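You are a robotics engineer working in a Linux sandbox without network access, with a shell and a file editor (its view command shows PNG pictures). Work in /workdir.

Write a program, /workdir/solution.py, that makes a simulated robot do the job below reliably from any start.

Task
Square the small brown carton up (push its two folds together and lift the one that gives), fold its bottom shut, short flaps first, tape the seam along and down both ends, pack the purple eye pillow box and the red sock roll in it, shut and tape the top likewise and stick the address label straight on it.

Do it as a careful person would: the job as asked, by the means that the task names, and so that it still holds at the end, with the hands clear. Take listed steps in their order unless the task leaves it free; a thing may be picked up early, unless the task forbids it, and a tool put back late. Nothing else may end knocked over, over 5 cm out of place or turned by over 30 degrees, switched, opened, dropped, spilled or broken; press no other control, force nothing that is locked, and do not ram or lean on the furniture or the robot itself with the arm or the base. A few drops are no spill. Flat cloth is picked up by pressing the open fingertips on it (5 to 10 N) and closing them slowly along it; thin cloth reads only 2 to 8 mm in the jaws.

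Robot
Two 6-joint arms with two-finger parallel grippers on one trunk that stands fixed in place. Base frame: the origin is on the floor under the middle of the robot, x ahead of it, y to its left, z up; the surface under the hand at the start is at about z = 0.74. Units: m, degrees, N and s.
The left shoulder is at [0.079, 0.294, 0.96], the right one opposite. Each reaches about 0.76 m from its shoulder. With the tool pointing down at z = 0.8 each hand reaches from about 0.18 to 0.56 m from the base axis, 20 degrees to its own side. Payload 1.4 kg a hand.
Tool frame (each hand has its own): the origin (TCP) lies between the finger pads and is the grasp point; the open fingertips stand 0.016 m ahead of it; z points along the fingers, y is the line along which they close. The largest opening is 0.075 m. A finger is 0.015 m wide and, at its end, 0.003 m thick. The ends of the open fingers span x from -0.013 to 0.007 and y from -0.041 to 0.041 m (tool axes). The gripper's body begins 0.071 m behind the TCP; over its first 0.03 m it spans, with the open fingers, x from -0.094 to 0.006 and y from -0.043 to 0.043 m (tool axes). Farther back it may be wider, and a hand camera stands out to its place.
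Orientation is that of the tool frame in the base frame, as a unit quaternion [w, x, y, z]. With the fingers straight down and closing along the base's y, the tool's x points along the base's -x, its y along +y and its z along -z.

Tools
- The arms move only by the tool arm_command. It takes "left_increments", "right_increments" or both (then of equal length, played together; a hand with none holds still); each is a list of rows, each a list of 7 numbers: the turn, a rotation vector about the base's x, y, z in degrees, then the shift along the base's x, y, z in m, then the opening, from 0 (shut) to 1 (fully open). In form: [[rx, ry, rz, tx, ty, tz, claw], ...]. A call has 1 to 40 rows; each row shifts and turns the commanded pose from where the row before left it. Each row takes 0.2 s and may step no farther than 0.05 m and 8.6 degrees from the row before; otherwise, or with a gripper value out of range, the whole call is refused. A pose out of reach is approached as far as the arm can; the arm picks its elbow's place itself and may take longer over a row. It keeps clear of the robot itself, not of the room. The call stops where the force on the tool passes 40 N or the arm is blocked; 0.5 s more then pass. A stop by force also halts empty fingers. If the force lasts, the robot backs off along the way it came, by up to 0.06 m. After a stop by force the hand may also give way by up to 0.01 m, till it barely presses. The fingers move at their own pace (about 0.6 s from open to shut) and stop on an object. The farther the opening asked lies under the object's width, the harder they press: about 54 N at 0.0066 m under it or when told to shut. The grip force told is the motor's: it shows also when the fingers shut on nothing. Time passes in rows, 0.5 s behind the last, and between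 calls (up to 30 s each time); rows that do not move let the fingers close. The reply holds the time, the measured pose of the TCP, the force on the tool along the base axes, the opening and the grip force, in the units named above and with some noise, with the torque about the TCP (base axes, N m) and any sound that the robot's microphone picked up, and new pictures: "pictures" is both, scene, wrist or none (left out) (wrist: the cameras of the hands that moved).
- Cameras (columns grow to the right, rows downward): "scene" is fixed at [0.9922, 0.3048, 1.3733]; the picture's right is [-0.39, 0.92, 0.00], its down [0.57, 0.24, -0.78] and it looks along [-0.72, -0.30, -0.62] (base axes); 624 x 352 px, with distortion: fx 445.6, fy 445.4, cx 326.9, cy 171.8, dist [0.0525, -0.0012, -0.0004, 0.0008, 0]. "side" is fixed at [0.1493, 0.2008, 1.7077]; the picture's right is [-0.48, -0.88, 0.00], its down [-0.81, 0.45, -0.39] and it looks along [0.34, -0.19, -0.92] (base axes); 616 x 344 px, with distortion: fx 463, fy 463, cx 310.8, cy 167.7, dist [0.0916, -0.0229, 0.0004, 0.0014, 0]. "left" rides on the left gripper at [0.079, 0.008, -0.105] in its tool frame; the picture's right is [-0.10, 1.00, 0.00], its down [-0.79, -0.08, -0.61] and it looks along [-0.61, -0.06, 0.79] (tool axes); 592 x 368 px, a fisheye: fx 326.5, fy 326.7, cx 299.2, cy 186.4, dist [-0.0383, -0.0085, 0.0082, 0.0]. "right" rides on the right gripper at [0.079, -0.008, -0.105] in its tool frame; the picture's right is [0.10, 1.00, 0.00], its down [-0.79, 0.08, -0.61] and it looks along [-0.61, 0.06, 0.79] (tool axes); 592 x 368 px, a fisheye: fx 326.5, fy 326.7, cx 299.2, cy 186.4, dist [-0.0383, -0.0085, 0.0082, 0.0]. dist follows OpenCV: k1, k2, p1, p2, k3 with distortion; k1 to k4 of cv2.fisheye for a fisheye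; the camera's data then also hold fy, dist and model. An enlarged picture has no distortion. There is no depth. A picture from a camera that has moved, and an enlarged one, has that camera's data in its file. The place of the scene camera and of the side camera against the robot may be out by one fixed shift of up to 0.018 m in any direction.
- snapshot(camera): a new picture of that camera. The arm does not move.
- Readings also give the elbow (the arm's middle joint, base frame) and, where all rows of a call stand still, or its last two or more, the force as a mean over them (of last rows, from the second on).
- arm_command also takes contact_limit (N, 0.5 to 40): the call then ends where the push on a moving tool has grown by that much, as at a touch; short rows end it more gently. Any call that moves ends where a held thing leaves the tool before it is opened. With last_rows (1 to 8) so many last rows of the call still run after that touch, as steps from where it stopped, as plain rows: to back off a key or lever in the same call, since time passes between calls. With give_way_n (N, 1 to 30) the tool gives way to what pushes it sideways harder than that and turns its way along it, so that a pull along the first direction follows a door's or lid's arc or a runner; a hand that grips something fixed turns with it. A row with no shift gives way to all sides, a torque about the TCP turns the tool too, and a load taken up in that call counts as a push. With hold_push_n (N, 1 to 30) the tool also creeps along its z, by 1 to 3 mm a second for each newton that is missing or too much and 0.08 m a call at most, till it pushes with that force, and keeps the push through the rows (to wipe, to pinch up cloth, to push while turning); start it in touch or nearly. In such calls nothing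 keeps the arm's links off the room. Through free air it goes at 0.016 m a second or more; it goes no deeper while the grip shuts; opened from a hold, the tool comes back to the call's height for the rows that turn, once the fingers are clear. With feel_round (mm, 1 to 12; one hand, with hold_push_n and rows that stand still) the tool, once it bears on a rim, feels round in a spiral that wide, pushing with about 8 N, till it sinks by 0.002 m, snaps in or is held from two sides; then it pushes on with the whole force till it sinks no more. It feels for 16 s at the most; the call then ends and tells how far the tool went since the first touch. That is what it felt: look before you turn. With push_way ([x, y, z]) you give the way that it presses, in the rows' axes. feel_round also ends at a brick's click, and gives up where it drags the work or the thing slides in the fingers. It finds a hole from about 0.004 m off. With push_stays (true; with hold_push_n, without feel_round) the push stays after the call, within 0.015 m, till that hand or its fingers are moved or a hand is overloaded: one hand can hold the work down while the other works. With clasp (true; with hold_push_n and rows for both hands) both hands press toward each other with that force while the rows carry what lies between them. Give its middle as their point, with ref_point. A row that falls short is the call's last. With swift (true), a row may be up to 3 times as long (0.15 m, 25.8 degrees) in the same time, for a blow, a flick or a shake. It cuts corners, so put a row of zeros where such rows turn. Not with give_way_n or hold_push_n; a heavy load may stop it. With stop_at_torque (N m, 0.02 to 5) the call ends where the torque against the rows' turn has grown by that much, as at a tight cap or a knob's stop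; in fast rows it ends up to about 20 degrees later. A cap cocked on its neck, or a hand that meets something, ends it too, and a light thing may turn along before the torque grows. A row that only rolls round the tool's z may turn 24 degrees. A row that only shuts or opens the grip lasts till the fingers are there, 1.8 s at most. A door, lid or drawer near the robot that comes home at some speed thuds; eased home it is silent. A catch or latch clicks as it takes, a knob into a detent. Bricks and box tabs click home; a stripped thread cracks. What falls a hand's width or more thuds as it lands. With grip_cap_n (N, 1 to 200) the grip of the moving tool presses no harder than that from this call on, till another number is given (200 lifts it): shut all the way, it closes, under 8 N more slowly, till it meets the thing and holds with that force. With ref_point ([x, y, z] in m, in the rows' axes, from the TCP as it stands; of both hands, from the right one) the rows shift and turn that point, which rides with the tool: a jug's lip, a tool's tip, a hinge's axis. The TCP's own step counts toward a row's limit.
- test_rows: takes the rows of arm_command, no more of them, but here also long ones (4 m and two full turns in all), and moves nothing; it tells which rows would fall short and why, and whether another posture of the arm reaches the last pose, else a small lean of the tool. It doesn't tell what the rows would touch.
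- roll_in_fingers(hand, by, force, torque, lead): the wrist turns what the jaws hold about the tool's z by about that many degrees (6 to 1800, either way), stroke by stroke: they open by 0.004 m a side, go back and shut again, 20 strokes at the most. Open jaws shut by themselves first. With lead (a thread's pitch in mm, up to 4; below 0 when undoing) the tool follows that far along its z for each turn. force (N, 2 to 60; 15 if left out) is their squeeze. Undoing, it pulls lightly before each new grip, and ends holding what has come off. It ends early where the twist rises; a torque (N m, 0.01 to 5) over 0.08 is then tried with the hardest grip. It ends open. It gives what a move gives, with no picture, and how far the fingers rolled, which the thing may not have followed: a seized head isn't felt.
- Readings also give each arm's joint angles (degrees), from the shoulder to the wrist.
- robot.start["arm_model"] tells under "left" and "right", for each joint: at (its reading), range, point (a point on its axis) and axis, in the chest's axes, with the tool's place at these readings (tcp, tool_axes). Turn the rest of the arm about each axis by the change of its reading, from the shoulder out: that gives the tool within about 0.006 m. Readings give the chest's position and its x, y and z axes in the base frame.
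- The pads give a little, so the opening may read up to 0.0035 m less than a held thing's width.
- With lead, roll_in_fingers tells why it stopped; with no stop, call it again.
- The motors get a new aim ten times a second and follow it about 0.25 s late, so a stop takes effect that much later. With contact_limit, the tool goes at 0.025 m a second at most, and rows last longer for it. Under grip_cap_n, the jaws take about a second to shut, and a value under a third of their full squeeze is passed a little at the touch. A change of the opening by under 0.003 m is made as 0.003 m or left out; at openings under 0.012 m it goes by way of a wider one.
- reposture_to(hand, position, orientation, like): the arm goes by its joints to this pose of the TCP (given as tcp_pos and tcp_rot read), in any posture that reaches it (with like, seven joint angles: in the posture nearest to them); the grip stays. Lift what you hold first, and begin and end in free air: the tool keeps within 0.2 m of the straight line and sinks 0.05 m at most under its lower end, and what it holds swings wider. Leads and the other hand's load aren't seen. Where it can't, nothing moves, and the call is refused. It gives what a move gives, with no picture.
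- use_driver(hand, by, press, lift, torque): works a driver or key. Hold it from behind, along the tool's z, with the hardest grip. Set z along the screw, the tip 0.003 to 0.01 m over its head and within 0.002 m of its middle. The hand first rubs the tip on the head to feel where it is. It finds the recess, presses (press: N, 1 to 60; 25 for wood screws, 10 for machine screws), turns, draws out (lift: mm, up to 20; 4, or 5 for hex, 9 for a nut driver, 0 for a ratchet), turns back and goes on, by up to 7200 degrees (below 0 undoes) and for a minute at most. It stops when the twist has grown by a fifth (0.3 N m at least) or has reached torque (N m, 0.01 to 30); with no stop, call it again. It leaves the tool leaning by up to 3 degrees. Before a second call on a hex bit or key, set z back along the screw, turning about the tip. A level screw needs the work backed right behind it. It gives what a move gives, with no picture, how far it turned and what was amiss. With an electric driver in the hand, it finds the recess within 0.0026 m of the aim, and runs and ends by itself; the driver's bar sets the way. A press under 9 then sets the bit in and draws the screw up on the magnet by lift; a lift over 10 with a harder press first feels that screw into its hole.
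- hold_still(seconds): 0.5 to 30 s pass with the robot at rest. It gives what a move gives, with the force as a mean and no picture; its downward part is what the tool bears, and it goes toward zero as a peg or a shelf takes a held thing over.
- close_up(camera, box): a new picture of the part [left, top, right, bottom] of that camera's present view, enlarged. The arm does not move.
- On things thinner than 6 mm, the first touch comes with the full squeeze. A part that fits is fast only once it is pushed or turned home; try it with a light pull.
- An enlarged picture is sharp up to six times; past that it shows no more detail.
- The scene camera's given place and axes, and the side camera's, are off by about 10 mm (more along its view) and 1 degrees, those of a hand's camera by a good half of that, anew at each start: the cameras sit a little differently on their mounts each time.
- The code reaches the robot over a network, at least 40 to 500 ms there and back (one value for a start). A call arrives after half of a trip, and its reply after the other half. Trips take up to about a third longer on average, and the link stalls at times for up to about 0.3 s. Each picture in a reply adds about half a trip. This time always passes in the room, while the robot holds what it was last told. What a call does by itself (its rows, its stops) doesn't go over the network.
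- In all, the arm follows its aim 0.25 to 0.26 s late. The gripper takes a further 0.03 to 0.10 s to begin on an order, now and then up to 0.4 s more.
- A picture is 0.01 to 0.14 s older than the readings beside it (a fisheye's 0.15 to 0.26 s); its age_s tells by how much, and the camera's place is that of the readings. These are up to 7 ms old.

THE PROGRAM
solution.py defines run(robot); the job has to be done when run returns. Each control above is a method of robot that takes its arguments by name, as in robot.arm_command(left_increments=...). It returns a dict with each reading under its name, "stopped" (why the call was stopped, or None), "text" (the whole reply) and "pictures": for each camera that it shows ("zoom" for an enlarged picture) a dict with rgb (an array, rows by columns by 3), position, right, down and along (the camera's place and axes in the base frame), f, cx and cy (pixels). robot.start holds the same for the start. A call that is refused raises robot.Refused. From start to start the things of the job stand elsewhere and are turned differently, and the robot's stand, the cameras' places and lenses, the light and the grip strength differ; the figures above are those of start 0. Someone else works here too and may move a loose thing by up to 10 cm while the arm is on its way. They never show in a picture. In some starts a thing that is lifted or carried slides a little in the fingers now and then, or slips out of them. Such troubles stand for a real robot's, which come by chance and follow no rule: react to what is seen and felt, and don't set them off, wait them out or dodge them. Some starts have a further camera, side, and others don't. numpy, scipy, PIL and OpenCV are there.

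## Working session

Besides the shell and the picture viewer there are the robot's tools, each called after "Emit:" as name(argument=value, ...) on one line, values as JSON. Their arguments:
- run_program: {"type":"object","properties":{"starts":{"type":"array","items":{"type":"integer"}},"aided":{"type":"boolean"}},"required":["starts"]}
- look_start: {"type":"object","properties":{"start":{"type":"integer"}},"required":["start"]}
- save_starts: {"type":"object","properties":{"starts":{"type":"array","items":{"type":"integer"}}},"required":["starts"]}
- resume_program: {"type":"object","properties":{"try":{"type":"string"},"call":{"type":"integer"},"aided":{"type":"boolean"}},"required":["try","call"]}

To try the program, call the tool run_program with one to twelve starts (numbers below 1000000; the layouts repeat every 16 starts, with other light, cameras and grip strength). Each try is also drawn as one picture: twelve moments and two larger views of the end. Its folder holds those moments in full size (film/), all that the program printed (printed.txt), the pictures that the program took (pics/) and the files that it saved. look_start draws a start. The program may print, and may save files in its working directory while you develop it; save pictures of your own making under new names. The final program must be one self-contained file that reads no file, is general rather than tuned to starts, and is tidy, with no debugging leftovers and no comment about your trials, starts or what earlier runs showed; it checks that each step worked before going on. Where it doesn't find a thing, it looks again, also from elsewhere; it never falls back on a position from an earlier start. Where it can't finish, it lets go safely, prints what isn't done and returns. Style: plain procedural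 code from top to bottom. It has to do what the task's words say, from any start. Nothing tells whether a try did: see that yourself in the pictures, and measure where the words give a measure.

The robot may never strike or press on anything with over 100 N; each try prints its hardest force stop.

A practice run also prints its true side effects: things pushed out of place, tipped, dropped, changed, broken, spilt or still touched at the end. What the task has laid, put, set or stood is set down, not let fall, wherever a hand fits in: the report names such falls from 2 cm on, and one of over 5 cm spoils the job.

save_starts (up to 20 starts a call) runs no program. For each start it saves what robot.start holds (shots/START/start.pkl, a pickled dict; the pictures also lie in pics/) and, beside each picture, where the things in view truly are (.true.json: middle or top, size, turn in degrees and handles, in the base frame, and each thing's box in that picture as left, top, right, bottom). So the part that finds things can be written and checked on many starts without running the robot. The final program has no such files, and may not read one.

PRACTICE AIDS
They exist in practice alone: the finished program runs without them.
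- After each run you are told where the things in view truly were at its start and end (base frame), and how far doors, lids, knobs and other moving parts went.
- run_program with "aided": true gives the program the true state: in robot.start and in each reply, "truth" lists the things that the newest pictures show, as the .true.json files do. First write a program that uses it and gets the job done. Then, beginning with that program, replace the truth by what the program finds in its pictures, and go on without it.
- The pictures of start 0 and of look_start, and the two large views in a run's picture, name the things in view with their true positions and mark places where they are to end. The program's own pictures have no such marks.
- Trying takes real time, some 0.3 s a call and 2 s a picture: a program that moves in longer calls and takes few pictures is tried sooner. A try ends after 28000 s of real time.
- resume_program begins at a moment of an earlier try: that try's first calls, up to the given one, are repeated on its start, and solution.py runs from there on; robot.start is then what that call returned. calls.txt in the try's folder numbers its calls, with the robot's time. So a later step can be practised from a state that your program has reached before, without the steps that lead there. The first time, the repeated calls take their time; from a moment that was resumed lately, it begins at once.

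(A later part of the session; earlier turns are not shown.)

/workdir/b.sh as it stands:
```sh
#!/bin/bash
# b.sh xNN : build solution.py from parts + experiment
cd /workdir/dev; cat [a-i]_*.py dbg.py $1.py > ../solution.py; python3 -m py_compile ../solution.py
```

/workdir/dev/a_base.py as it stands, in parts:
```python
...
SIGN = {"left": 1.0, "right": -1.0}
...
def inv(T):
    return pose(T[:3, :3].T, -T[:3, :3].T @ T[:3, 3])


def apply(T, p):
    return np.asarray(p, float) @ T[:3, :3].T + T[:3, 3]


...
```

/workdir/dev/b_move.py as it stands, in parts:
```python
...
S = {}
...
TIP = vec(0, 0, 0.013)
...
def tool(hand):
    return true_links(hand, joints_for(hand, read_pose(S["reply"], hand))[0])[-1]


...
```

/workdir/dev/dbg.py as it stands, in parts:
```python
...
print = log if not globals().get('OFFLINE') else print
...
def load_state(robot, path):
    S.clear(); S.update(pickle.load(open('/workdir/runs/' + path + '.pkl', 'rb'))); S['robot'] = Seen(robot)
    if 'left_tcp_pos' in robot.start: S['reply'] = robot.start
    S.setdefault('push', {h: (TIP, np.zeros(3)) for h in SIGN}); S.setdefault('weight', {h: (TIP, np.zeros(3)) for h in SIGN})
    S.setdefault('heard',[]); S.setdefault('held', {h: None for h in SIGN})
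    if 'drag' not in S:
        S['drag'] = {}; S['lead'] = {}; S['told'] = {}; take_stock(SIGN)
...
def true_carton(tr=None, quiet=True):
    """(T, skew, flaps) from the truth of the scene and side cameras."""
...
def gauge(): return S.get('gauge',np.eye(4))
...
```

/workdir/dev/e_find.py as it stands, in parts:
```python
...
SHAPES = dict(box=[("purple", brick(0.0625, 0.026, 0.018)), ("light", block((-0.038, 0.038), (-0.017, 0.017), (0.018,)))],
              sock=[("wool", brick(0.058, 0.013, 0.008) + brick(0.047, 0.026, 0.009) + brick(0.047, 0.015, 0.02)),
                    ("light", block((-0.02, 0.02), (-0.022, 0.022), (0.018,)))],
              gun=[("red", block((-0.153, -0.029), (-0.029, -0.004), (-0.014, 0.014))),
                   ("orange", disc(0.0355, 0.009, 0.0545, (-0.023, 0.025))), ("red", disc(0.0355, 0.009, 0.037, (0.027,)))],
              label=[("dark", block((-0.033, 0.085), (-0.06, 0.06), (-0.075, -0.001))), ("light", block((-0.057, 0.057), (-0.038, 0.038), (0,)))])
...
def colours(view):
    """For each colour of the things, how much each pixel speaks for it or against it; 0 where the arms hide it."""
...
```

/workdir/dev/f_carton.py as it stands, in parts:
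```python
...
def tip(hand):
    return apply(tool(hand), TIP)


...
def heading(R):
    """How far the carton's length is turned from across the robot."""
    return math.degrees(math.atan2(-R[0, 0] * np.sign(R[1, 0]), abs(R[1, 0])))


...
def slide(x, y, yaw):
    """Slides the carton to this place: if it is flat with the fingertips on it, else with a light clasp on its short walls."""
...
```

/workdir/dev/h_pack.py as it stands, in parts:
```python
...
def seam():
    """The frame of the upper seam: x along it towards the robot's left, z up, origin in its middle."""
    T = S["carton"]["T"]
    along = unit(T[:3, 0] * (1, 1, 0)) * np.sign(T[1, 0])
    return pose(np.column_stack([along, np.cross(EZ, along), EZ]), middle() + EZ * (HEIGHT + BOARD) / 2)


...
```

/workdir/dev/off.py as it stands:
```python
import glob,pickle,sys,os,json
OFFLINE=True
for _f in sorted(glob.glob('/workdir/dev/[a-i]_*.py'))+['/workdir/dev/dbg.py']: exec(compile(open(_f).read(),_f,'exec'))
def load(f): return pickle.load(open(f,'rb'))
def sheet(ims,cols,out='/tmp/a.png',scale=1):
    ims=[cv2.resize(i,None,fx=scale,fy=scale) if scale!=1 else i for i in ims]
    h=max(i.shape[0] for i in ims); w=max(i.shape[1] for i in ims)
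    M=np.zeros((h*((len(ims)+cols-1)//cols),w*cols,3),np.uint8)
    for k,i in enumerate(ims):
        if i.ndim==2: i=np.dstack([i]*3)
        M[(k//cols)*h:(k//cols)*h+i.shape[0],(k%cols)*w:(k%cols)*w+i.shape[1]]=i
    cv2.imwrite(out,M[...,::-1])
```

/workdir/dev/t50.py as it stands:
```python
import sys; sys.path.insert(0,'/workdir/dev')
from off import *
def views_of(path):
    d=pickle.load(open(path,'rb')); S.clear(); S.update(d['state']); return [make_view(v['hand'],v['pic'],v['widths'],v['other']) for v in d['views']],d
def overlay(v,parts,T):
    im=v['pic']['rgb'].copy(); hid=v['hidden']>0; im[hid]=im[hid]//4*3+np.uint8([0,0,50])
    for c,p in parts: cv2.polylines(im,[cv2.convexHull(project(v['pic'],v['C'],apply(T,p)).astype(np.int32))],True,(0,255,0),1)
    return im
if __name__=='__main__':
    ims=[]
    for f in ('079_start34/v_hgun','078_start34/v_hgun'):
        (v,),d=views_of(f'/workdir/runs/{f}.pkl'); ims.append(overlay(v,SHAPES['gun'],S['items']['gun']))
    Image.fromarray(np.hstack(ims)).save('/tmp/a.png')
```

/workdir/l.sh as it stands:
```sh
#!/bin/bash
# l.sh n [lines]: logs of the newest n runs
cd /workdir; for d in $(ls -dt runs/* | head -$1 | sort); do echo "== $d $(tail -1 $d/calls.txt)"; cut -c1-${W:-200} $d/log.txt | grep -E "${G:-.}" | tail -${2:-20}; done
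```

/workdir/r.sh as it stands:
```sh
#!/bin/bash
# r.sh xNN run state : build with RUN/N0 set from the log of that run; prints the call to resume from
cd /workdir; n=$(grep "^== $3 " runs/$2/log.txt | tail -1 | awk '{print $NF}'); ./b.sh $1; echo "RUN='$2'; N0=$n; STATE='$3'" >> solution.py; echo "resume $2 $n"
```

```bash
cd /workdir/dev; cat > t58.py <<'E'
from t50 import *
ims=[]
(v,),d=views_of('/workdir/runs/090_start34/v_h07gun.pkl'); ims.append(overlay(v,SHAPES['gun'],d['G'])); ims.append(np.uint8(127+127*colours(v)['orange'])); ims.append(np.uint8(127+127*colours(v)['red']))
sheet(ims,3,scale=0.8)
E
python3 t58.py
cat > x52.py <<'E'
RUN=None
@guarded
def run(robot):
    global move
    load_state(robot,RUN+'/'+STATE); S['n0']=N0
    plain=move; F=seam(); T0=S['carton']['T']; n=[0]
    def traced(paths,*a,**k):
        plain(paths,*a,**k)
        if max(tip(h)[2] for h in SIGN)>0.86: return
        c=true_carton(); E=gauge()@c['T']; Fn=E@inv(T0)@F; A=Fn[:3,:3]
        print(round(S['reply']['time']),'C',Fn[:2,3].round(3),round(heading(E),1),*[f"{h[0]} {(apply(inv(Fn),tip(h))*1000).round()} e{((tip(h)-apply(S['goal'][h],TIP))@A*1000).round()} z{(tool(h)[:3,2]@A).round(1)} x{(tool(h)[:3,0]@A).round(1)}" for h in SIGN])
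    move=traced
    slide(*S['places']['top'])
E
cd ..; ./r.sh x52 090_start34 shut2
```

```text
resume 090_start34 599
```

View /tmp/a.png

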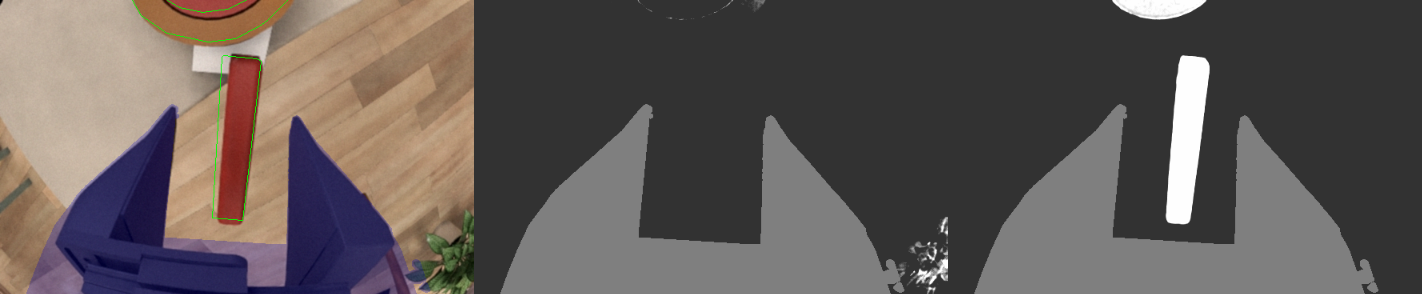

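Emit:
resume_program(try="090_start34", call=599, aided=true)

```text
start 34: the program ran to its end; ended at 1002 s after 50 calls; force stops 0; side effects: none; picture: runs/091_start34/film.png
truly, at the start (base frame, m): small brown carton middle [0.379, 0.129, 0.742], turned -89.0 degrees; purple eye pillow box middle [0.356, 0.342, 0.758], turned 92.0 degrees; small brown carton inside top [0.334, 0.128, 0.818], turned -89.0 degrees; red sock roll middle [0.371, -0.178, 0.76], turned -87.0 degrees; address label middle [0.499, 0.44, 0.815], turned -105.0 degrees; small brown carton back bottom flap middle [0.292, -0.022, 0.751], turned to 0.0 degrees (shut 90.0, open 0.0); small brown carton back wall middle [0.381, -0.021, 0.751], turned to 178.0 degrees (shut 90.0, open 0.0); small brown carton left bottom flap middle [0.294, 0.163, 0.748], turned to 0.0 degrees (shut 90.0, open 0.0); small brown carton front bottom flap middle [0.29, 0.128, 0.742], turned to 0.0 degrees (shut 90.0, open 0.0); small brown carton right wall middle [0.381, -0.056, 0.744], turned to 2.0 degrees (shut 90.0, open 0.0); small brown carton left wall middle [0.379, 0.164, 0.748], turned to 2.0 degrees (shut 90.0, open 0.0); label feeder middle [0.525, 0.433, 0.777], turned -105.0 degrees; small brown carton left top flap middle [0.464, 0.165, 0.748], turned to 0.0 degrees (shut 90.0, open 0.0); small brown carton back top flap middle [0.47, -0.02, 0.751], turned to 0.0 degrees (shut 90.0, open 0.0); small brown carton front top flap middle [0.468, 0.13, 0.742], turned to 0.0 degrees (shut 90.0, open 0.0)
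truly, at the end (base frame, m): small brown carton middle [0.486, -0.066, 0.792], turned -47.0 degrees; purple eye pillow box middle [0.424, -0.165, 0.765], turned 43.0 degrees; red sock roll middle [0.475, -0.122, 0.767], turned -134.0 degrees; address label middle [0.499, 0.44, 0.815], turned -105.0 degrees; small brown carton left top flap middle [0.379, -0.065, 0.841], turned to 87.2 degrees (shut 90.0, open 0.0); small brown carton left wall middle [0.353, -0.037, 0.792], turned to 90.2 degrees (shut 90.0, open 0.0); small brown carton right top flap middle [0.48, -0.172, 0.841], turned to 87.4 degrees (shut 90.0, open 0.0); small brown carton right wall middle [0.506, -0.2, 0.792], turned to 90.2 degrees (shut 90.0, open 0.0); small brown carton back top flap middle [0.391, -0.154, 0.872], turned to 39.6 degrees (shut 90.0, open 0.0); small brown carton left bottom flap middle [0.379, -0.065, 0.745], turned to 89.7 degrees (shut 90.0, open 0.0); small brown carton right bottom flap middle [0.48, -0.172, 0.745], turned to 89.7 degrees (shut 90.0, open 0.0); small brown carton front top flap middle [0.464, -0.087, 0.866], turned to 52.8 degrees (shut 90.0, open 0.0); small brown carton back wall middle [0.373, -0.171, 0.792], turned to 89.8 degrees (shut 90.0, open 0.0); small brown carton back bottom flap middle [0.401, -0.145, 0.742], turned to 90.0 degrees (shut 90.0, open 0.0); small brown carton front bottom flap middle [0.458, -0.092, 0.742], turned to 90.0 degrees (shut 90.0, open 0.0); red tape gun middle [0.519, -0.481, 0.769], turned 50.0 degrees
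truly, parts that move: small brown carton back bottom flap turns from 90 (shut) to 0 (open) degrees: 0 at the start, 0 to 90.2 on the way, 90 at the end; small brown carton back wall turns from 90 (shut) to 0 (open) degrees: 178 at the start, 89.7 to 178 on the way, 89.8 at the end; small brown carton left bottom flap turns from 90 (shut) to 0 (open) degrees: 0 at the start, 0 to 89.9 on the way, 89.7 at the end; small brown carton front bottom flap turns from 90 (shut) to 0 (open) degrees: 0 at the start, 0 to 90.2 on the way, 90 at the end; small brown carton right wall turns from 90 (shut) to 0 (open) degrees: 2 at the start, 2 to 90.3 on the way, 90.2 at the end; small brown carton left wall turns from 90 (shut) to 0 (open) degrees: 2 at the start, 2 to 90.3 on the way, 90.2 at the end; small brown carton left top flap turns from 90 (shut) to 0 (open) degrees: 0 at the start, 0 to 148 on the way, 87.2 at the end; small brown carton back top flap turns from 90 (shut) to 0 (open) degrees: 0 at the start, -0.5 to 76.2 on the way, 39.6 at the end
```

```bash
cd /workdir; W=220 ./l.sh 1 70 | sed 's/\. / /g; s/\.\]/]/g; s/  */ /g'
```

```text
== runs/091_start34 649 1002.3 s arm_command
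 slide left 0.27
 slide right 0.69
978 C [0.441 0.007] 48.5 l [136 -4 10] e[ 2 0 -1] z[-0.5 -0.4 -0.7] x[-0.4 0.9 -0.2] r [-137 11 -7] e[ 0 9 -16] z[ 0.4 -0.4 -0.8] x[0.9 0.2 0.3]
980 C [0.441 0.007] 48.5 l [136 -3 10] e[ 2 0 -1] z[-0.5 -0.4 -0.7] x[-0.4 0.9 -0.2] r [-137 2 -1] e[ -0 0 -10] z[ 0.4 -0.5 -0.8] x[0.9 0.2 0.3]
981 C [0.441 0.007] 48.5 l [138 -4 -29] e[ 4 0 -0] z[-0.5 -0.4 -0.7] x[-0.4 0.9 -0.2] r [-141 -2 -29] e[-4 -4 3] z[ 0.3 -0.5 -0.8] x[0.9 0.2 0.3]
982 C [0.441 0.007] 48.5 l [134 -4 -29] e[-1 0 -0] z[-0.5 -0.4 -0.7] x[-0.4 0.9 -0.2] r [-136 4 -34] e[ 1 2 -3] z[ 0.4 -0.5 -0.8] x[0.9 0.2 0.3]
984 C [0.441 0.007] 48.5 l [134 -4 -29] e[-1 0 0] z[-0.5 -0.4 -0.7] x[-0.4 0.9 -0.2] r [-134 4 -39] e[ 3 2 -8] z[ 0.4 -0.5 -0.8] x[0.9 0.2 0.3]
985 C [0.441 0.007] 48.5 l [133 -3 -29] e[-1 0 0] z[-0.5 -0.4 -0.7] x[-0.4 0.9 -0.2] r [-135 4 -32] e[ 2 2 -1] z[ 0.4 -0.5 -0.8] x[0.9 0.2 0.3]
986 C [0.442 0.007] 48.3 l [118 -4 -33] e[ 1 -1 -4] z[-0.5 -0.4 -0.7] x[-0.4 0.9 -0.2] r [-120 -0 -31] e[-2 -1 1] z[ 0.4 -0.5 -0.8] x[0.9 0.2 0.3]
988 C [0.442 0.007] 48.3 l [117 -3 -31] e[-1 0 -2] z[-0.5 -0.4 -0.7] x[-0.4 0.9 -0.2] r [-118 1 -30] e[0 0 1] z[ 0.4 -0.5 -0.8] x[0.9 0.2 0.3]
990 C [ 0.445 -0.006] 49.7 l [117 -3 -32] e[ 2 -4 -3] z[-0.5 -0.4 -0.7] x[-0.4 0.9 -0.2] r [-119 17 -30] e[ 1 -2 2] z[ 0.3 -0.5 -0.8] x[0.9 0.1 0.3]
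991 C [ 0.443 -0.024] 51.1 l [116 -2 -32] e[ 3 -1 -3] z[-0.6 -0.4 -0.7] x[-0.3 0.9 -0.2] r [-119 28 -33] e[ 2 -2 -1] z[ 0.3 -0.5 -0.8] x[0.9 0.1 0.3]
993 C [ 0.44 -0.044] 50.8 l [117 -3 -32] e[ 6 2 -3] z[-0.6 -0.4 -0.7] x[-0.3 0.9 -0.2] r [-119 34 -35] e[ 3 1 -3] z[ 0.3 -0.5 -0.8] x[0.9 0 0.3]
994 C [ 0.439 -0.068] 47.7 l [117 -2 -32] e[ 4 0 -1] z[-0.6 -0.4 -0.7] x[-0.3 0.9 -0.2] r [-119 32 -33] e[ 2 1 -1] z[ 0.3 -0.5 -0.8] x[1 0.1 0.3]
996 C [ 0.439 -0.09 ] 45.9 l [117 -2 -32] e[ 3 -1 1] z[-0.6 -0.4 -0.7] x[-0.3 0.9 -0.2] r [-119 32 -32] e[ 1 -1 -0] z[ 0.3 -0.5 -0.8] x[1 0.1 0.3]
998 C [ 0.435 -0.112] 44.1 l [117 -2 -32] e[5 1 1] z[-0.6 -0.4 -0.7] x[-0.3 0.9 -0.2] r [-119 32 -31] e[1 0 1] z[ 0.3 -0.5 -0.8] x[1 0.1 0.3]
999 C [ 0.435 -0.113] 44.0 l [117 -3 -32] e[ 4 0 -0] z[-0.6 -0.4 -0.7] x[-0.3 0.9 -0.2] r [-119 31 -31] e[1 0 0] z[ 0.3 -0.5 -0.8] x[1 0.1 0.3]
1001 C [ 0.434 -0.113] 43.9 l [133 -6 -28] e[ 2 -0 1] z[-0.6 -0.4 -0.7] x[-0.3 0.9 -0.2] r [-141 34 -25] e[-3 1 6] z[ 0.3 -0.5 -0.8] x[1 0.1 0.3]
```

```bash
cd /workdir; ls; wc -l dev/*.py | tail -80; cat b.sh r.sh v.sh l.sh
```

```text
__pycache__
b.sh
dev
l.sh
mont.py
pics
r.sh
runs
shots
solution.py
start0
v.sh
    25 dev/t4.py
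    19 dev/t40.py
    17 dev/t41.py
     6 dev/t42.py
    12 dev/t43.py
    27 dev/t44.py
     7 dev/t45.py
    15 dev/t46.py
    10 dev/t47.py
    15 dev/t48.py
    21 dev/t49.py
    13 dev/t5.py
    13 dev/t50.py
     6 dev/t51.py
    21 dev/t52.py
     7 dev/t53.py
    28 dev/t54.py
     9 dev/t55.py
    13 dev/t56.py
     4 dev/t57.py
     4 dev/t58.py
    39 dev/t6.py
    50 dev/t7.py
    18 dev/t8.py
    38 dev/t9.py
    15 dev/t_grid.py
    11 dev/t_kin.py
    34 dev/x01.py
    14 dev/x02.py
    27 dev/x03.py
    33 dev/x04.py
     9 dev/x05.py
    24 dev/x06.py
    32 dev/x07.py
    34 dev/x08.py
    13 dev/x09.py
    42 dev/x10.py
    15 dev/x11.py
    12 dev/x12.py
     7 dev/x13.py
    22 dev/x14.py
    13 dev/x15.py
     3 dev/x16.py
    20 dev/x17.py
     6 dev/x18.py
    23 dev/x19.py
    18 dev/x20.py
    18 dev/x21.py
     3 dev/x22.py
    16 dev/x23.py
    16 dev/x24.py
    14 dev/x25.py
    28 dev/x26.py
    21 dev/x27.py
    28 dev/x28.py
    18 dev/x29.py
    31 dev/x30.py
    35 dev/x31.py
     6 dev/x32.py
    12 dev/x33.py
     7 dev/x34.py
    11 dev/x35.py
    10 dev/x36.py
     5 dev/x37.py
     8 dev/x38.py
    11 dev/x39.py
     9 dev/x40.py
    13 dev/x41.py
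     4 dev/x42.py
    14 dev/x43.py
     6 dev/x44.py
     9 dev/x45.py
     5 dev/x46.py
    18 dev/x47.py
     6 dev/x48.py
    17 dev/x50.py
    17 dev/x51.py
    13 dev/x52.py
     7 dev/x53.py
  4402 total
#!/bin/bash
# b.sh xNN : build solution.py from parts + experiment
cd /workdir/dev; cat [a-i]_*.py dbg.py $1.py > ../solution.py; python3 -m py_compile ../solution.py
#!/bin/bash
# r.sh xNN run state : build with RUN/N0 set from the log of that run; prints the call to resume from
cd /workdir; n=$(grep "^== $3 " runs/$2/log.txt | tail -1 | awk '{print $NF}'); ./b.sh $1; echo "RUN='$2'; N0=$n; STATE='$3'" >> solution.py; echo "resume $2 $n"
#!/bin/bash
# v.sh [cols] [scale] [glob] [dir]: montage of z_*.png of the newest run, print its log
cd /workdir; d=${4:-$(ls -dt runs/* | head -1)}; echo $d $(date +%H:%M); cat $d/log.txt | cut -c1-230 | tail -${N:-70}; tail -1 $d/calls.txt
python3 mont.py /tmp/a.png ${1:-3} ${2:-1} $(ls -tr $d/z_${3:-*}.png | sort -V)
#!/bin/bash
# l.sh n [lines]: logs of the newest n runs
cd /workdir; for d in $(ls -dt runs/* | head -$1 | sort); do echo "== $d $(tail -1 $d/calls.txt)"; cut -c1-${W:-200} $d/log.txt | grep -E "${G:-.}" | tail -${2:-20}; done
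```

```bash
cd /workdir; cat dev/a_base.py dev/b_move.py
```

```text
import itertools
import math
import re
import numpy as np
import cv2
from scipy.optimize import least_squares
from scipy.spatial.transform import Rotation

TABLE = 0.74
SIGN = {"left": 1.0, "right": -1.0}
LOW = np.array([-148.0, -88.0, 2.0, -88.0, 2.0, -118.0])
HIGH = np.array([173.0, 118.0, 175.0, 88.0, 178.0, 118.0])
EX, EY, EZ = np.eye(3)


def vec(*a):
    return np.array(a, float)


def unit(v):
    v = np.asarray(v, float)
    return v / np.linalg.norm(v)


def turn(axis, degrees):
    return cv2.Rodrigues(unit(axis) * math.radians(degrees))[0]


def rot(v):
    return cv2.Rodrigues(np.asarray(v, float))[0]


def unrot(R):
    return Rotation.from_matrix(R).as_rotvec()


def pose(R, p):
    T = np.eye(4)
    T[:3, :3], T[:3, 3] = R, p
    return T


def inv(T):
    return pose(T[:3, :3].T, -T[:3, :3].T @ T[:3, 3])


def apply(T, p):
    return np.asarray(p, float) @ T[:3, :3].T + T[:3, 3]


def aim(z, x):
    """Tool axes with the fingers along z and the camera's side towards x."""
    z = unit(z)
    x = unit(np.asarray(x, float) - z * np.dot(x, z))
    return np.column_stack([x, np.cross(z, x), z])


def links(hand, q):
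    """Frames of the six links and of the tool, for joint angles in degrees."""
    s = SIGN[hand]
    T = pose(turn(EZ, -s * q[0]), (0.06, 0.3 * s, 0.96))
    out = [T]
    for shift, axis, angle in (((0.02, 0, 0), EY, q[1]), ((0, 0, 0.264), EY, q[2] - 90),
                               ((0.245, 0, 0.06), EY, q[3]), ((0.074, 0, 0), EZ, s * (q[4] - 90)),
                               ((0, 0, 0), EX, -s * q[5])):
        T = T @ pose(turn(axis, angle), shift)
        out.append(T)
    out.append(T @ pose(aim(EX, -EZ), (0.1663, 0, -0.044)))
    return out


def joints_for(hand, T):
    """Joint angles for a tool pose, and the margin (degrees) to the nearest limit."""
    s = SIGN[hand]
    w = apply(T, (-0.044, 0, -0.1663)) - (0.06, 0.3 * s, 0.96)
    yaw = math.atan2(w[1], w[0])
    R = turn(EZ, -math.degrees(yaw)) @ T[:3, :3]
    side = math.asin(np.clip(R[1, 2], -1, 1))
    pitch = math.atan2(-R[2, 2], R[0, 2])
    x = (turn(EY, math.degrees(pitch)) @ turn(EZ, math.degrees(side))).T @ R[:, 0]
    roll = math.atan2(x[1], -x[2])
    r = math.hypot(w[0], w[1]) - 0.02 - 0.074 * math.cos(pitch)
    h = w[2] + 0.074 * math.sin(pitch)
    upper, fore, d = 0.264, math.hypot(0.245, 0.06), math.hypot(r, h)
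    far = max(0.0, d - (upper + fore))
    bend = math.acos(np.clip((d * d - upper ** 2 - fore ** 2) / (2 * upper * fore), -1, 1))
    q1 = math.degrees(math.atan2(r, h) - math.atan2(fore * math.sin(bend), upper + fore * math.cos(bend)))
    q2 = math.degrees(bend + math.atan2(0.06, 0.245))
    q = vec(-s * math.degrees(yaw), q1, q2, math.degrees(pitch) - q1 - q2 + 90,
            90 + s * math.degrees(side), -s * math.degrees(roll))
    margin = min(np.min(q - LOW), np.min(HIGH - q), math.degrees(bend) - 15 - 1000 * far)
    return q, margin


def read_pose(reply, hand):
    w, x, y, z = reply[hand + "_tcp_rot"]
    return pose(Rotation.from_quat([x, y, z, w]).as_matrix(), reply[hand + "_tcp_pos"])


def read_joints(reply, hand):
    return np.array(reply[hand + "_joint angles"], float)[[0, 1, 3, 4, 5, 6]]


# ---------------------------------------------------------------- motion
# Poses are true ones in the base frame; S["errors"] turns them into what each arm reads.

S = {}
OTHER = {"left": "right", "right": "left"}
TIP = vec(0, 0, 0.013)
STIFFNESS = vec(80, 80, 80, 10, 10, 10)
STICK = vec(0.2, 0.47, 0.38, 0.45, 0.35, 0.35)
MOST_LEAD = vec(6, 6, 6, 14, 14, 10)
TRUNK = [(pose(np.eye(3), (0.02, 0, 0.845)), vec(0.14, 0.42, 0.03)), (pose(np.eye(3), (-0.02, 0, 1.1)), vec(0.04, 0.04, 0.4))]


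class Trouble(Exception):
    pass


def begin(robot):
    S.clear()
    S.update(robot=robot, reply=robot.start, claw={h: 1.0 for h in SIGN}, load={h: None for h in SIGN}, held={h: None for h in SIGN},
             errors={h: np.zeros(18) for h in SIGN}, things={}, items={}, heard=[], brown={}, goal={}, told={}, lead={}, drag={}, push={},
             weight={h: (TIP, np.zeros(3)) for h in SIGN})
    take_stock(SIGN)


def stand(hand, errors):
    shoulder = pose(np.eye(3), (0.06, 0.3 * SIGN[hand], 0.96))
    return shoulder @ pose(rot(np.radians(errors[6:9])), errors[9:12] / 1000) @ inv(shoulder)


def true_links(hand, q, errors=None):
    errors = S["errors"][hand] if errors is None else errors
    return stand(hand, errors) @ np.array(links(hand, q + errors[:6]))


def joints(hand, T):
    """The joint readings at which the tool truly is at T, and their margin to the limits."""
    errors = S["errors"][hand]
    q = joints_for(hand, inv(stand(hand, errors)) @ T)
    return q[0] - errors[:6], min(q[1] + 8, np.min(q[0] - errors[:6] - LOW), np.min(HIGH - q[0] + errors[:6]))


def tool(hand):
    return true_links(hand, joints_for(hand, read_pose(S["reply"], hand))[0])[-1]


def at_tip(R, p, point=TIP):
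    return pose(R, np.asarray(p, float) - R @ point)


def shifted(T, d):
    return pose(T[:3, :3], T[:3, 3] + np.asarray(d, float))


def backed(T, d):
    return shifted(T, -d * T[:3, 2])


def between(A, B, t):
    R = rot(unrot(B[:3, :3] @ A[:3, :3].T) * t) @ A[:3, :3]
    return pose(R, A[:3, 3] + t * (B[:3, 3] - A[:3, 3]))


def gap(A, B):
    return np.linalg.norm(B[:3, 3] - A[:3, 3]), math.degrees(np.linalg.norm(unrot(B[:3, :3] @ A[:3, :3].T)))


def levers(hand, q, point):
    """For each joint, the degrees that it gives to a force at a point of the tool and to a torque."""
    frames = np.array(links(hand, q))
    axes = frames[range(6), :3, (2, 1, 1, 1, 2, 0)] * vec(-SIGN[hand], 1, 1, 1, SIGN[hand], -SIGN[hand])[:, None]
    return np.degrees(np.c_[np.cross(axes, apply(frames[6], point) - frames[:6, :3, 3]), axes] / STIFFNESS[:, None])


def strain(hand, q):
    """How far the joints' aims must run ahead for the hand to bear its load and give its push."""
    return sum((levers(hand, q, point)[:, :3] @ force for point, force in (S["weight"][hand], S["push"][hand]) if force.any()), np.zeros(6))


def mend(hands, gain=1.0):
    """Lets the joints' aims run ahead by what the soft joints trail, leaving a push as strong as it is."""
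    for h in hands:
        (point, force), goal, now = S["push"][h], S["goal"][h], tool(h)
        way = force / max(np.linalg.norm(force), 1e-9)
        trail = joints(h, shifted(goal, way * ((apply(now, point) - apply(goal, point)) @ way)))[0] - joints(h, now)[0]
        S["lead"][h] = np.clip(S["lead"][h] + gain * trail, -MOST_LEAD, MOST_LEAD)


def push(hand, force=(0, 0, 0), point=TIP):
    S["push"][hand] = (point, np.array(force, float))


def relax(hands):
    for hand in hands:
        S["lead"][hand] = np.zeros(6)
        push(hand)


def move(paths, claw=None, step=0.02, wait=0, **options):
    """Leads the hands through their lists of poses together."""
    paths = {h: (list(p) if isinstance(p, list) else [p]) for h, p in paths.items()}
    for h, c in (claw or {}).items():
        S["claw"][h] = float(np.clip(c, 0, 1))
        paths.setdefault(h, [S["goal"][h]])
    track = {h: [S["goal"][h]] for h in paths}
    for k in range(max(len(p) for p in paths.values())):
        legs = {h: (track[h][-1], p[min(k, len(p) - 1)]) for h, p in paths.items()}
        gaps = [gap(*leg) for leg in legs.values()]
        n = max(1, math.ceil(max(max(d / step, a / min(7.5, 300 * step)) for d, a in gaps) - 1e-6))
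        for h, leg in legs.items():
            track[h] += [between(*leg, (i + 1) / n) for i in range(n)]
    told = {}
    for h, poses in track.items():
        if joints(h, poses[-1])[1] < min(-2, joints(h, poses[0])[1] - 1):
            raise Trouble(f"the {h} arm does not reach")
        angles = np.array([q + strain(h, q) for q in (joints(h, T)[0] for T in poses)]) + S["lead"][h]
        fading = np.clip(1 - np.arange(len(poses)) / min(len(poses) - 1, 4), 0, 1)
        angles += fading[:, None] * (joints_for(h, S["told"][h])[0] - STICK * S["drag"][h] - angles[0])
        told[h] = [S["told"][h]]
        for last, q in zip(angles, angles[1:]):
            S["drag"][h] = np.clip(S["drag"][h] + (q - last) / 0.2, -1, 1)
            told[h].append(links(h, np.clip(q + STICK * S["drag"][h], LOW + 1, HIGH - 1))[-1])
    stopped = play(told, wait, options)
    if stopped:
        take_stock(paths)
        raise Trouble("a move was " + stopped[:100])
    S["goal"].update({h: poses[-1] for h, poses in track.items()})
    S["told"].update({h: poses[-1] for h, poses in told.items()})


def play(told, wait, options):
    """Sends the arms' aims as rows, going on where only the card slid off a finger; returns why it stopped, or None."""
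    rows, legs = {h: [] for h in told}, []
    for k, ends in enumerate(zip(*(zip(poses, poses[1:]) for poses in told.values())), 1):
        n = math.ceil(max(max(d / 0.048, a / 8.4, 0.5) for d, a in (gap(A, B) for A, B in ends)))
        legs += [k] * n
        for h, (A, B) in zip(told, ends):
            rows[h] += [(np.r_[np.degrees(unrot(B[:3, :3] @ A[:3, :3].T)), B[:3, 3] - A[:3, 3]] / n).round(7).tolist() + [S["claw"][h]]] * n
    rows, legs = {h: r + [[0.0] * 6 + [S["claw"][h]]] * wait for h, r in rows.items()}, legs + legs[-1:] * wait
    for k in range(0, len(legs), 40):
        S["reply"] = S["robot"].arm_command(**{h + "_increments": r[k:k + 40] for h, r in rows.items()}, **options)
        S["heard"] += re.findall(r"rip|snap|thud", S["reply"]["text"].partition("heard")[2])
        stopped = S["reply"]["stopped"]
        if stopped and ("left the tool" not in stopped or any(S["held"][h] and h + " hand" in stopped for h in told)):
            return stopped
        if stopped:
            row = re.search(r"row (\d+)", stopped)
            leg = legs[min(k + (int(row[1]) if row else 40), len(legs)) - 1]
            return play({h: [read_pose(S["reply"], h)] + poses[leg:] for h, poses in told.items()}, wait, options)
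    return None


def take_stock(hands):
    relax(hands)
    S["goal"].update({h: tool(h) for h in hands})
    S["drag"].update({h: np.zeros(6) for h in hands})
    S["told"].update({h: read_pose(S["reply"], h) for h in hands})


def settle(targets, tries=3, tolerance=0.002):
    """In free air, takes out what the soft joints leave between the aim and the tool."""
    for _ in range(tries):
        off = {h: T for h, T in targets.items() if max(gap(tool(h), T)[0] / tolerance, gap(tool(h), T)[1] / 1.5) > 1}
        if not off:
            break
        mend(off)
        move(off)


def hand_balls(width):
    """Balls (x, y, z, radius) that cover a hand, in its tool frame."""
    balls = [(-0.044, 0, -0.12, 0.036), (-0.044, 0, -0.165, 0.042), (0.088, 0, -0.12, 0.018),
             (0.055, 0, -0.124, 0.012), (0.025, 0, -0.127, 0.012), (0, 0, -0.128, 0.012)]
    for s in (-1, 1):
        y = s * width / 2
        balls += [(-0.001, y + s * 0.002, 0.009, 0.006), (-0.005, y + s * 0.003, -0.006, 0.01),
                  (-0.011, y + s * 0.005, -0.025, 0.015), (-0.008, y + s * 0.01, -0.05, 0.016),
                  (-0.036, y + s * 0.01, -0.05, 0.016)]
        balls += [(x, s * max(width / 2 + 0.012, 0.029), -0.08, 0.022) for x in (-0.008, -0.044, -0.08)]
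    return np.array(balls)


def arm_balls(hand, q):
    frames = true_links(hand, q)
    balls = hand_balls(0.075 * S["claw"][hand])
    if S["load"][hand] is not None:
        balls = np.vstack([balls, S["load"][hand]])
    parts = [(frames[6], balls),
             (frames[3], np.array([(0, 0, 0, 0.042), (0.03, 0, 0.04, 0.035), (0.074, 0, 0.045, 0.038)])),
             (frames[2], np.array([(0, 0, 0, 0.05)] + [(x, 0, 0.06, 0.04) for x in (0.02, 0.08, 0.14, 0.2)])),
             (frames[1], np.array([(0, 0, z, 0.045) for z in (0.07, 0.135, 0.2)]))]
    return np.vstack([np.column_stack([apply(T, b[:, :3]), b[:, 3]]) for T, b in parts])


def room(balls, slabs):
    """The least distance between balls and slabs."""
    T, half = np.array([s[0] for s in slabs]), np.array([s[1] for s in slabs])
    d = np.abs(np.einsum("sbi,sij->sbj", balls[None, :, :3] - T[:, None, :3, 3], T[:, :3, :3])) - half[:, None]
    return (np.linalg.norm(np.maximum(d, 0), axis=2) + np.minimum(d.max(2), 0) - balls[:, 3]).min()


def clearance(hand, q, skip=(), other=None):
    """How far an arm keeps from the table, the things on it, the robot's plate and the other arm."""
    balls = arm_balls(hand, q)
    slabs = list(TRUNK)
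    slabs += [s for name, thing in S["things"].items() if name not in skip for s in thing]
    least = room(balls[:-3], slabs)
    if "table" not in skip:
        least = min(least, (balls[:, 2] - balls[:, 3]).min() - TABLE)
    if "arm" not in skip:
        other = arm_balls(OTHER[hand], joints(OTHER[hand], S["goal"][OTHER[hand]])[0]) if other is None else other
        apart = np.linalg.norm(balls[:, None, :3] - other[None, :, :3], axis=2) - balls[:, None, 3] - other[None, :, 3]
        least = min(least, apart.min() - 0.01)
    return least


def route(hand, T, skip=(), spare=0.025):
    """Poses that lead the hand by its joints to T, clear of everything; None where there is no way."""
    a, b = joints(hand, S["goal"][hand])[0], joints(hand, T)[0]
    a, b = np.clip(a, LOW + 1.5, HIGH - 1.5), np.clip(b, LOW + 1.5, HIGH - 1.5)
    other = arm_balls(OTHER[hand], joints(OTHER[hand], S["goal"][OTHER[hand]])[0])
    weight = vec(1, 1, 0.9, 0.5, 0.4, 0.25)
    ends = [(q, clearance(hand, q, skip, other) - 0.002) for q in (a, b)]

    def free(q):
        need = min([spare] + [c + 0.0012 * np.linalg.norm((q - e) * weight) for e, c in ends])
        return clearance(hand, q, skip, other) >= need

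    def line(p, q):
        n = max(1, math.ceil(np.linalg.norm((q - p) * weight) / 2.5))
        return [p + (q - p) * (k + 1) / n for k in range(n)]

    def open_line(p, q):
        points = line(p, q)
        return all(free(x) for k in (4, 2, 1, 3, 0) for x in points[k::5])

    way = [a, b]
    if not open_line(a, b):
        chance = np.random.default_rng(0)
        trees = [[(a, None)], [(b, None)]]
        for k in range(1500):
            side = k % 2
            centre = (a, b, (a + b) / 2 - (0, 25, 10, 0, 0, 0))[chance.integers(3)]
            q = np.clip(centre + chance.normal(size=6) * chance.uniform(3, 30) / weight ** 0.7, LOW + 5, HIGH - 5)
            q[2] = max(q[2], 35)
            near = [min(t, key=lambda node: np.linalg.norm((node[0] - q) * weight)) for t in trees]
            if not free(q) or not open_line(near[side][0], q):
                continue
            trees[side].append((q, near[side]))
            if open_line(q, near[1 - side][0]):
                way = [q]
                while near[0]:
                    way, near[0] = [near[0][0]] + way, near[0][1]
                while near[1]:
                    way, near[1] = way + [near[1][0]], near[1][1]
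                break
        else:
            return None
        for _ in range(25):
            i, j = sorted(chance.uniform(0, len(way) - 1, 2))
            p, q = (way[int(t)] + (way[int(t) + 1] - way[int(t)]) * (t % 1) for t in (i, j))
            if int(i) != int(j) and open_line(p, q):
                way = way[:int(i) + 1] + [p, q] + way[int(j) + 1:]
    points = [x for p, q in zip(way, way[1:]) for x in line(p, q)]
    poses, last = [], S["goal"][hand]
    for P, following in zip(*(lambda c: (c, c[1:]))([true_links(hand, q)[-1] for q in points])):
        d, angle = gap(last, following)
        if d > 0.04 or angle > 7.4:
            poses.append(P)
            last = P
    return poses + [T]


def travel(hand, T, claw=None, skip=(), step=0.04, exact=False):
    if claw is not None:
        S["claw"][hand], claw = max(claw, S["claw"][hand]), {hand: claw}
    poses = route(hand, T, skip) or route(hand, T, skip, 0.008)
    if poses is None:
        raise Trouble(f"the {hand} arm finds no clear way")
    relax([hand])
    move({hand: poses}, claw, step)
    settle({hand: T}, *((3, 0.002) if exact else (1, 0.012)))


def reach(hand, T, claw=None, skip=()):
    """Travels to T; where things are near, by way of a pose over it from which the hand comes down slowly."""
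    over = shifted(T, 0.05 * EZ)
    if clearance(hand, joints(hand, T)[0], ("carton", "arm")) < 0.05 and joints(hand, over)[1] > 4:
        travel(hand, over, claw, skip)
        move({hand: T}, step=0.012)
    else:
        travel(hand, T, claw, skip)
```

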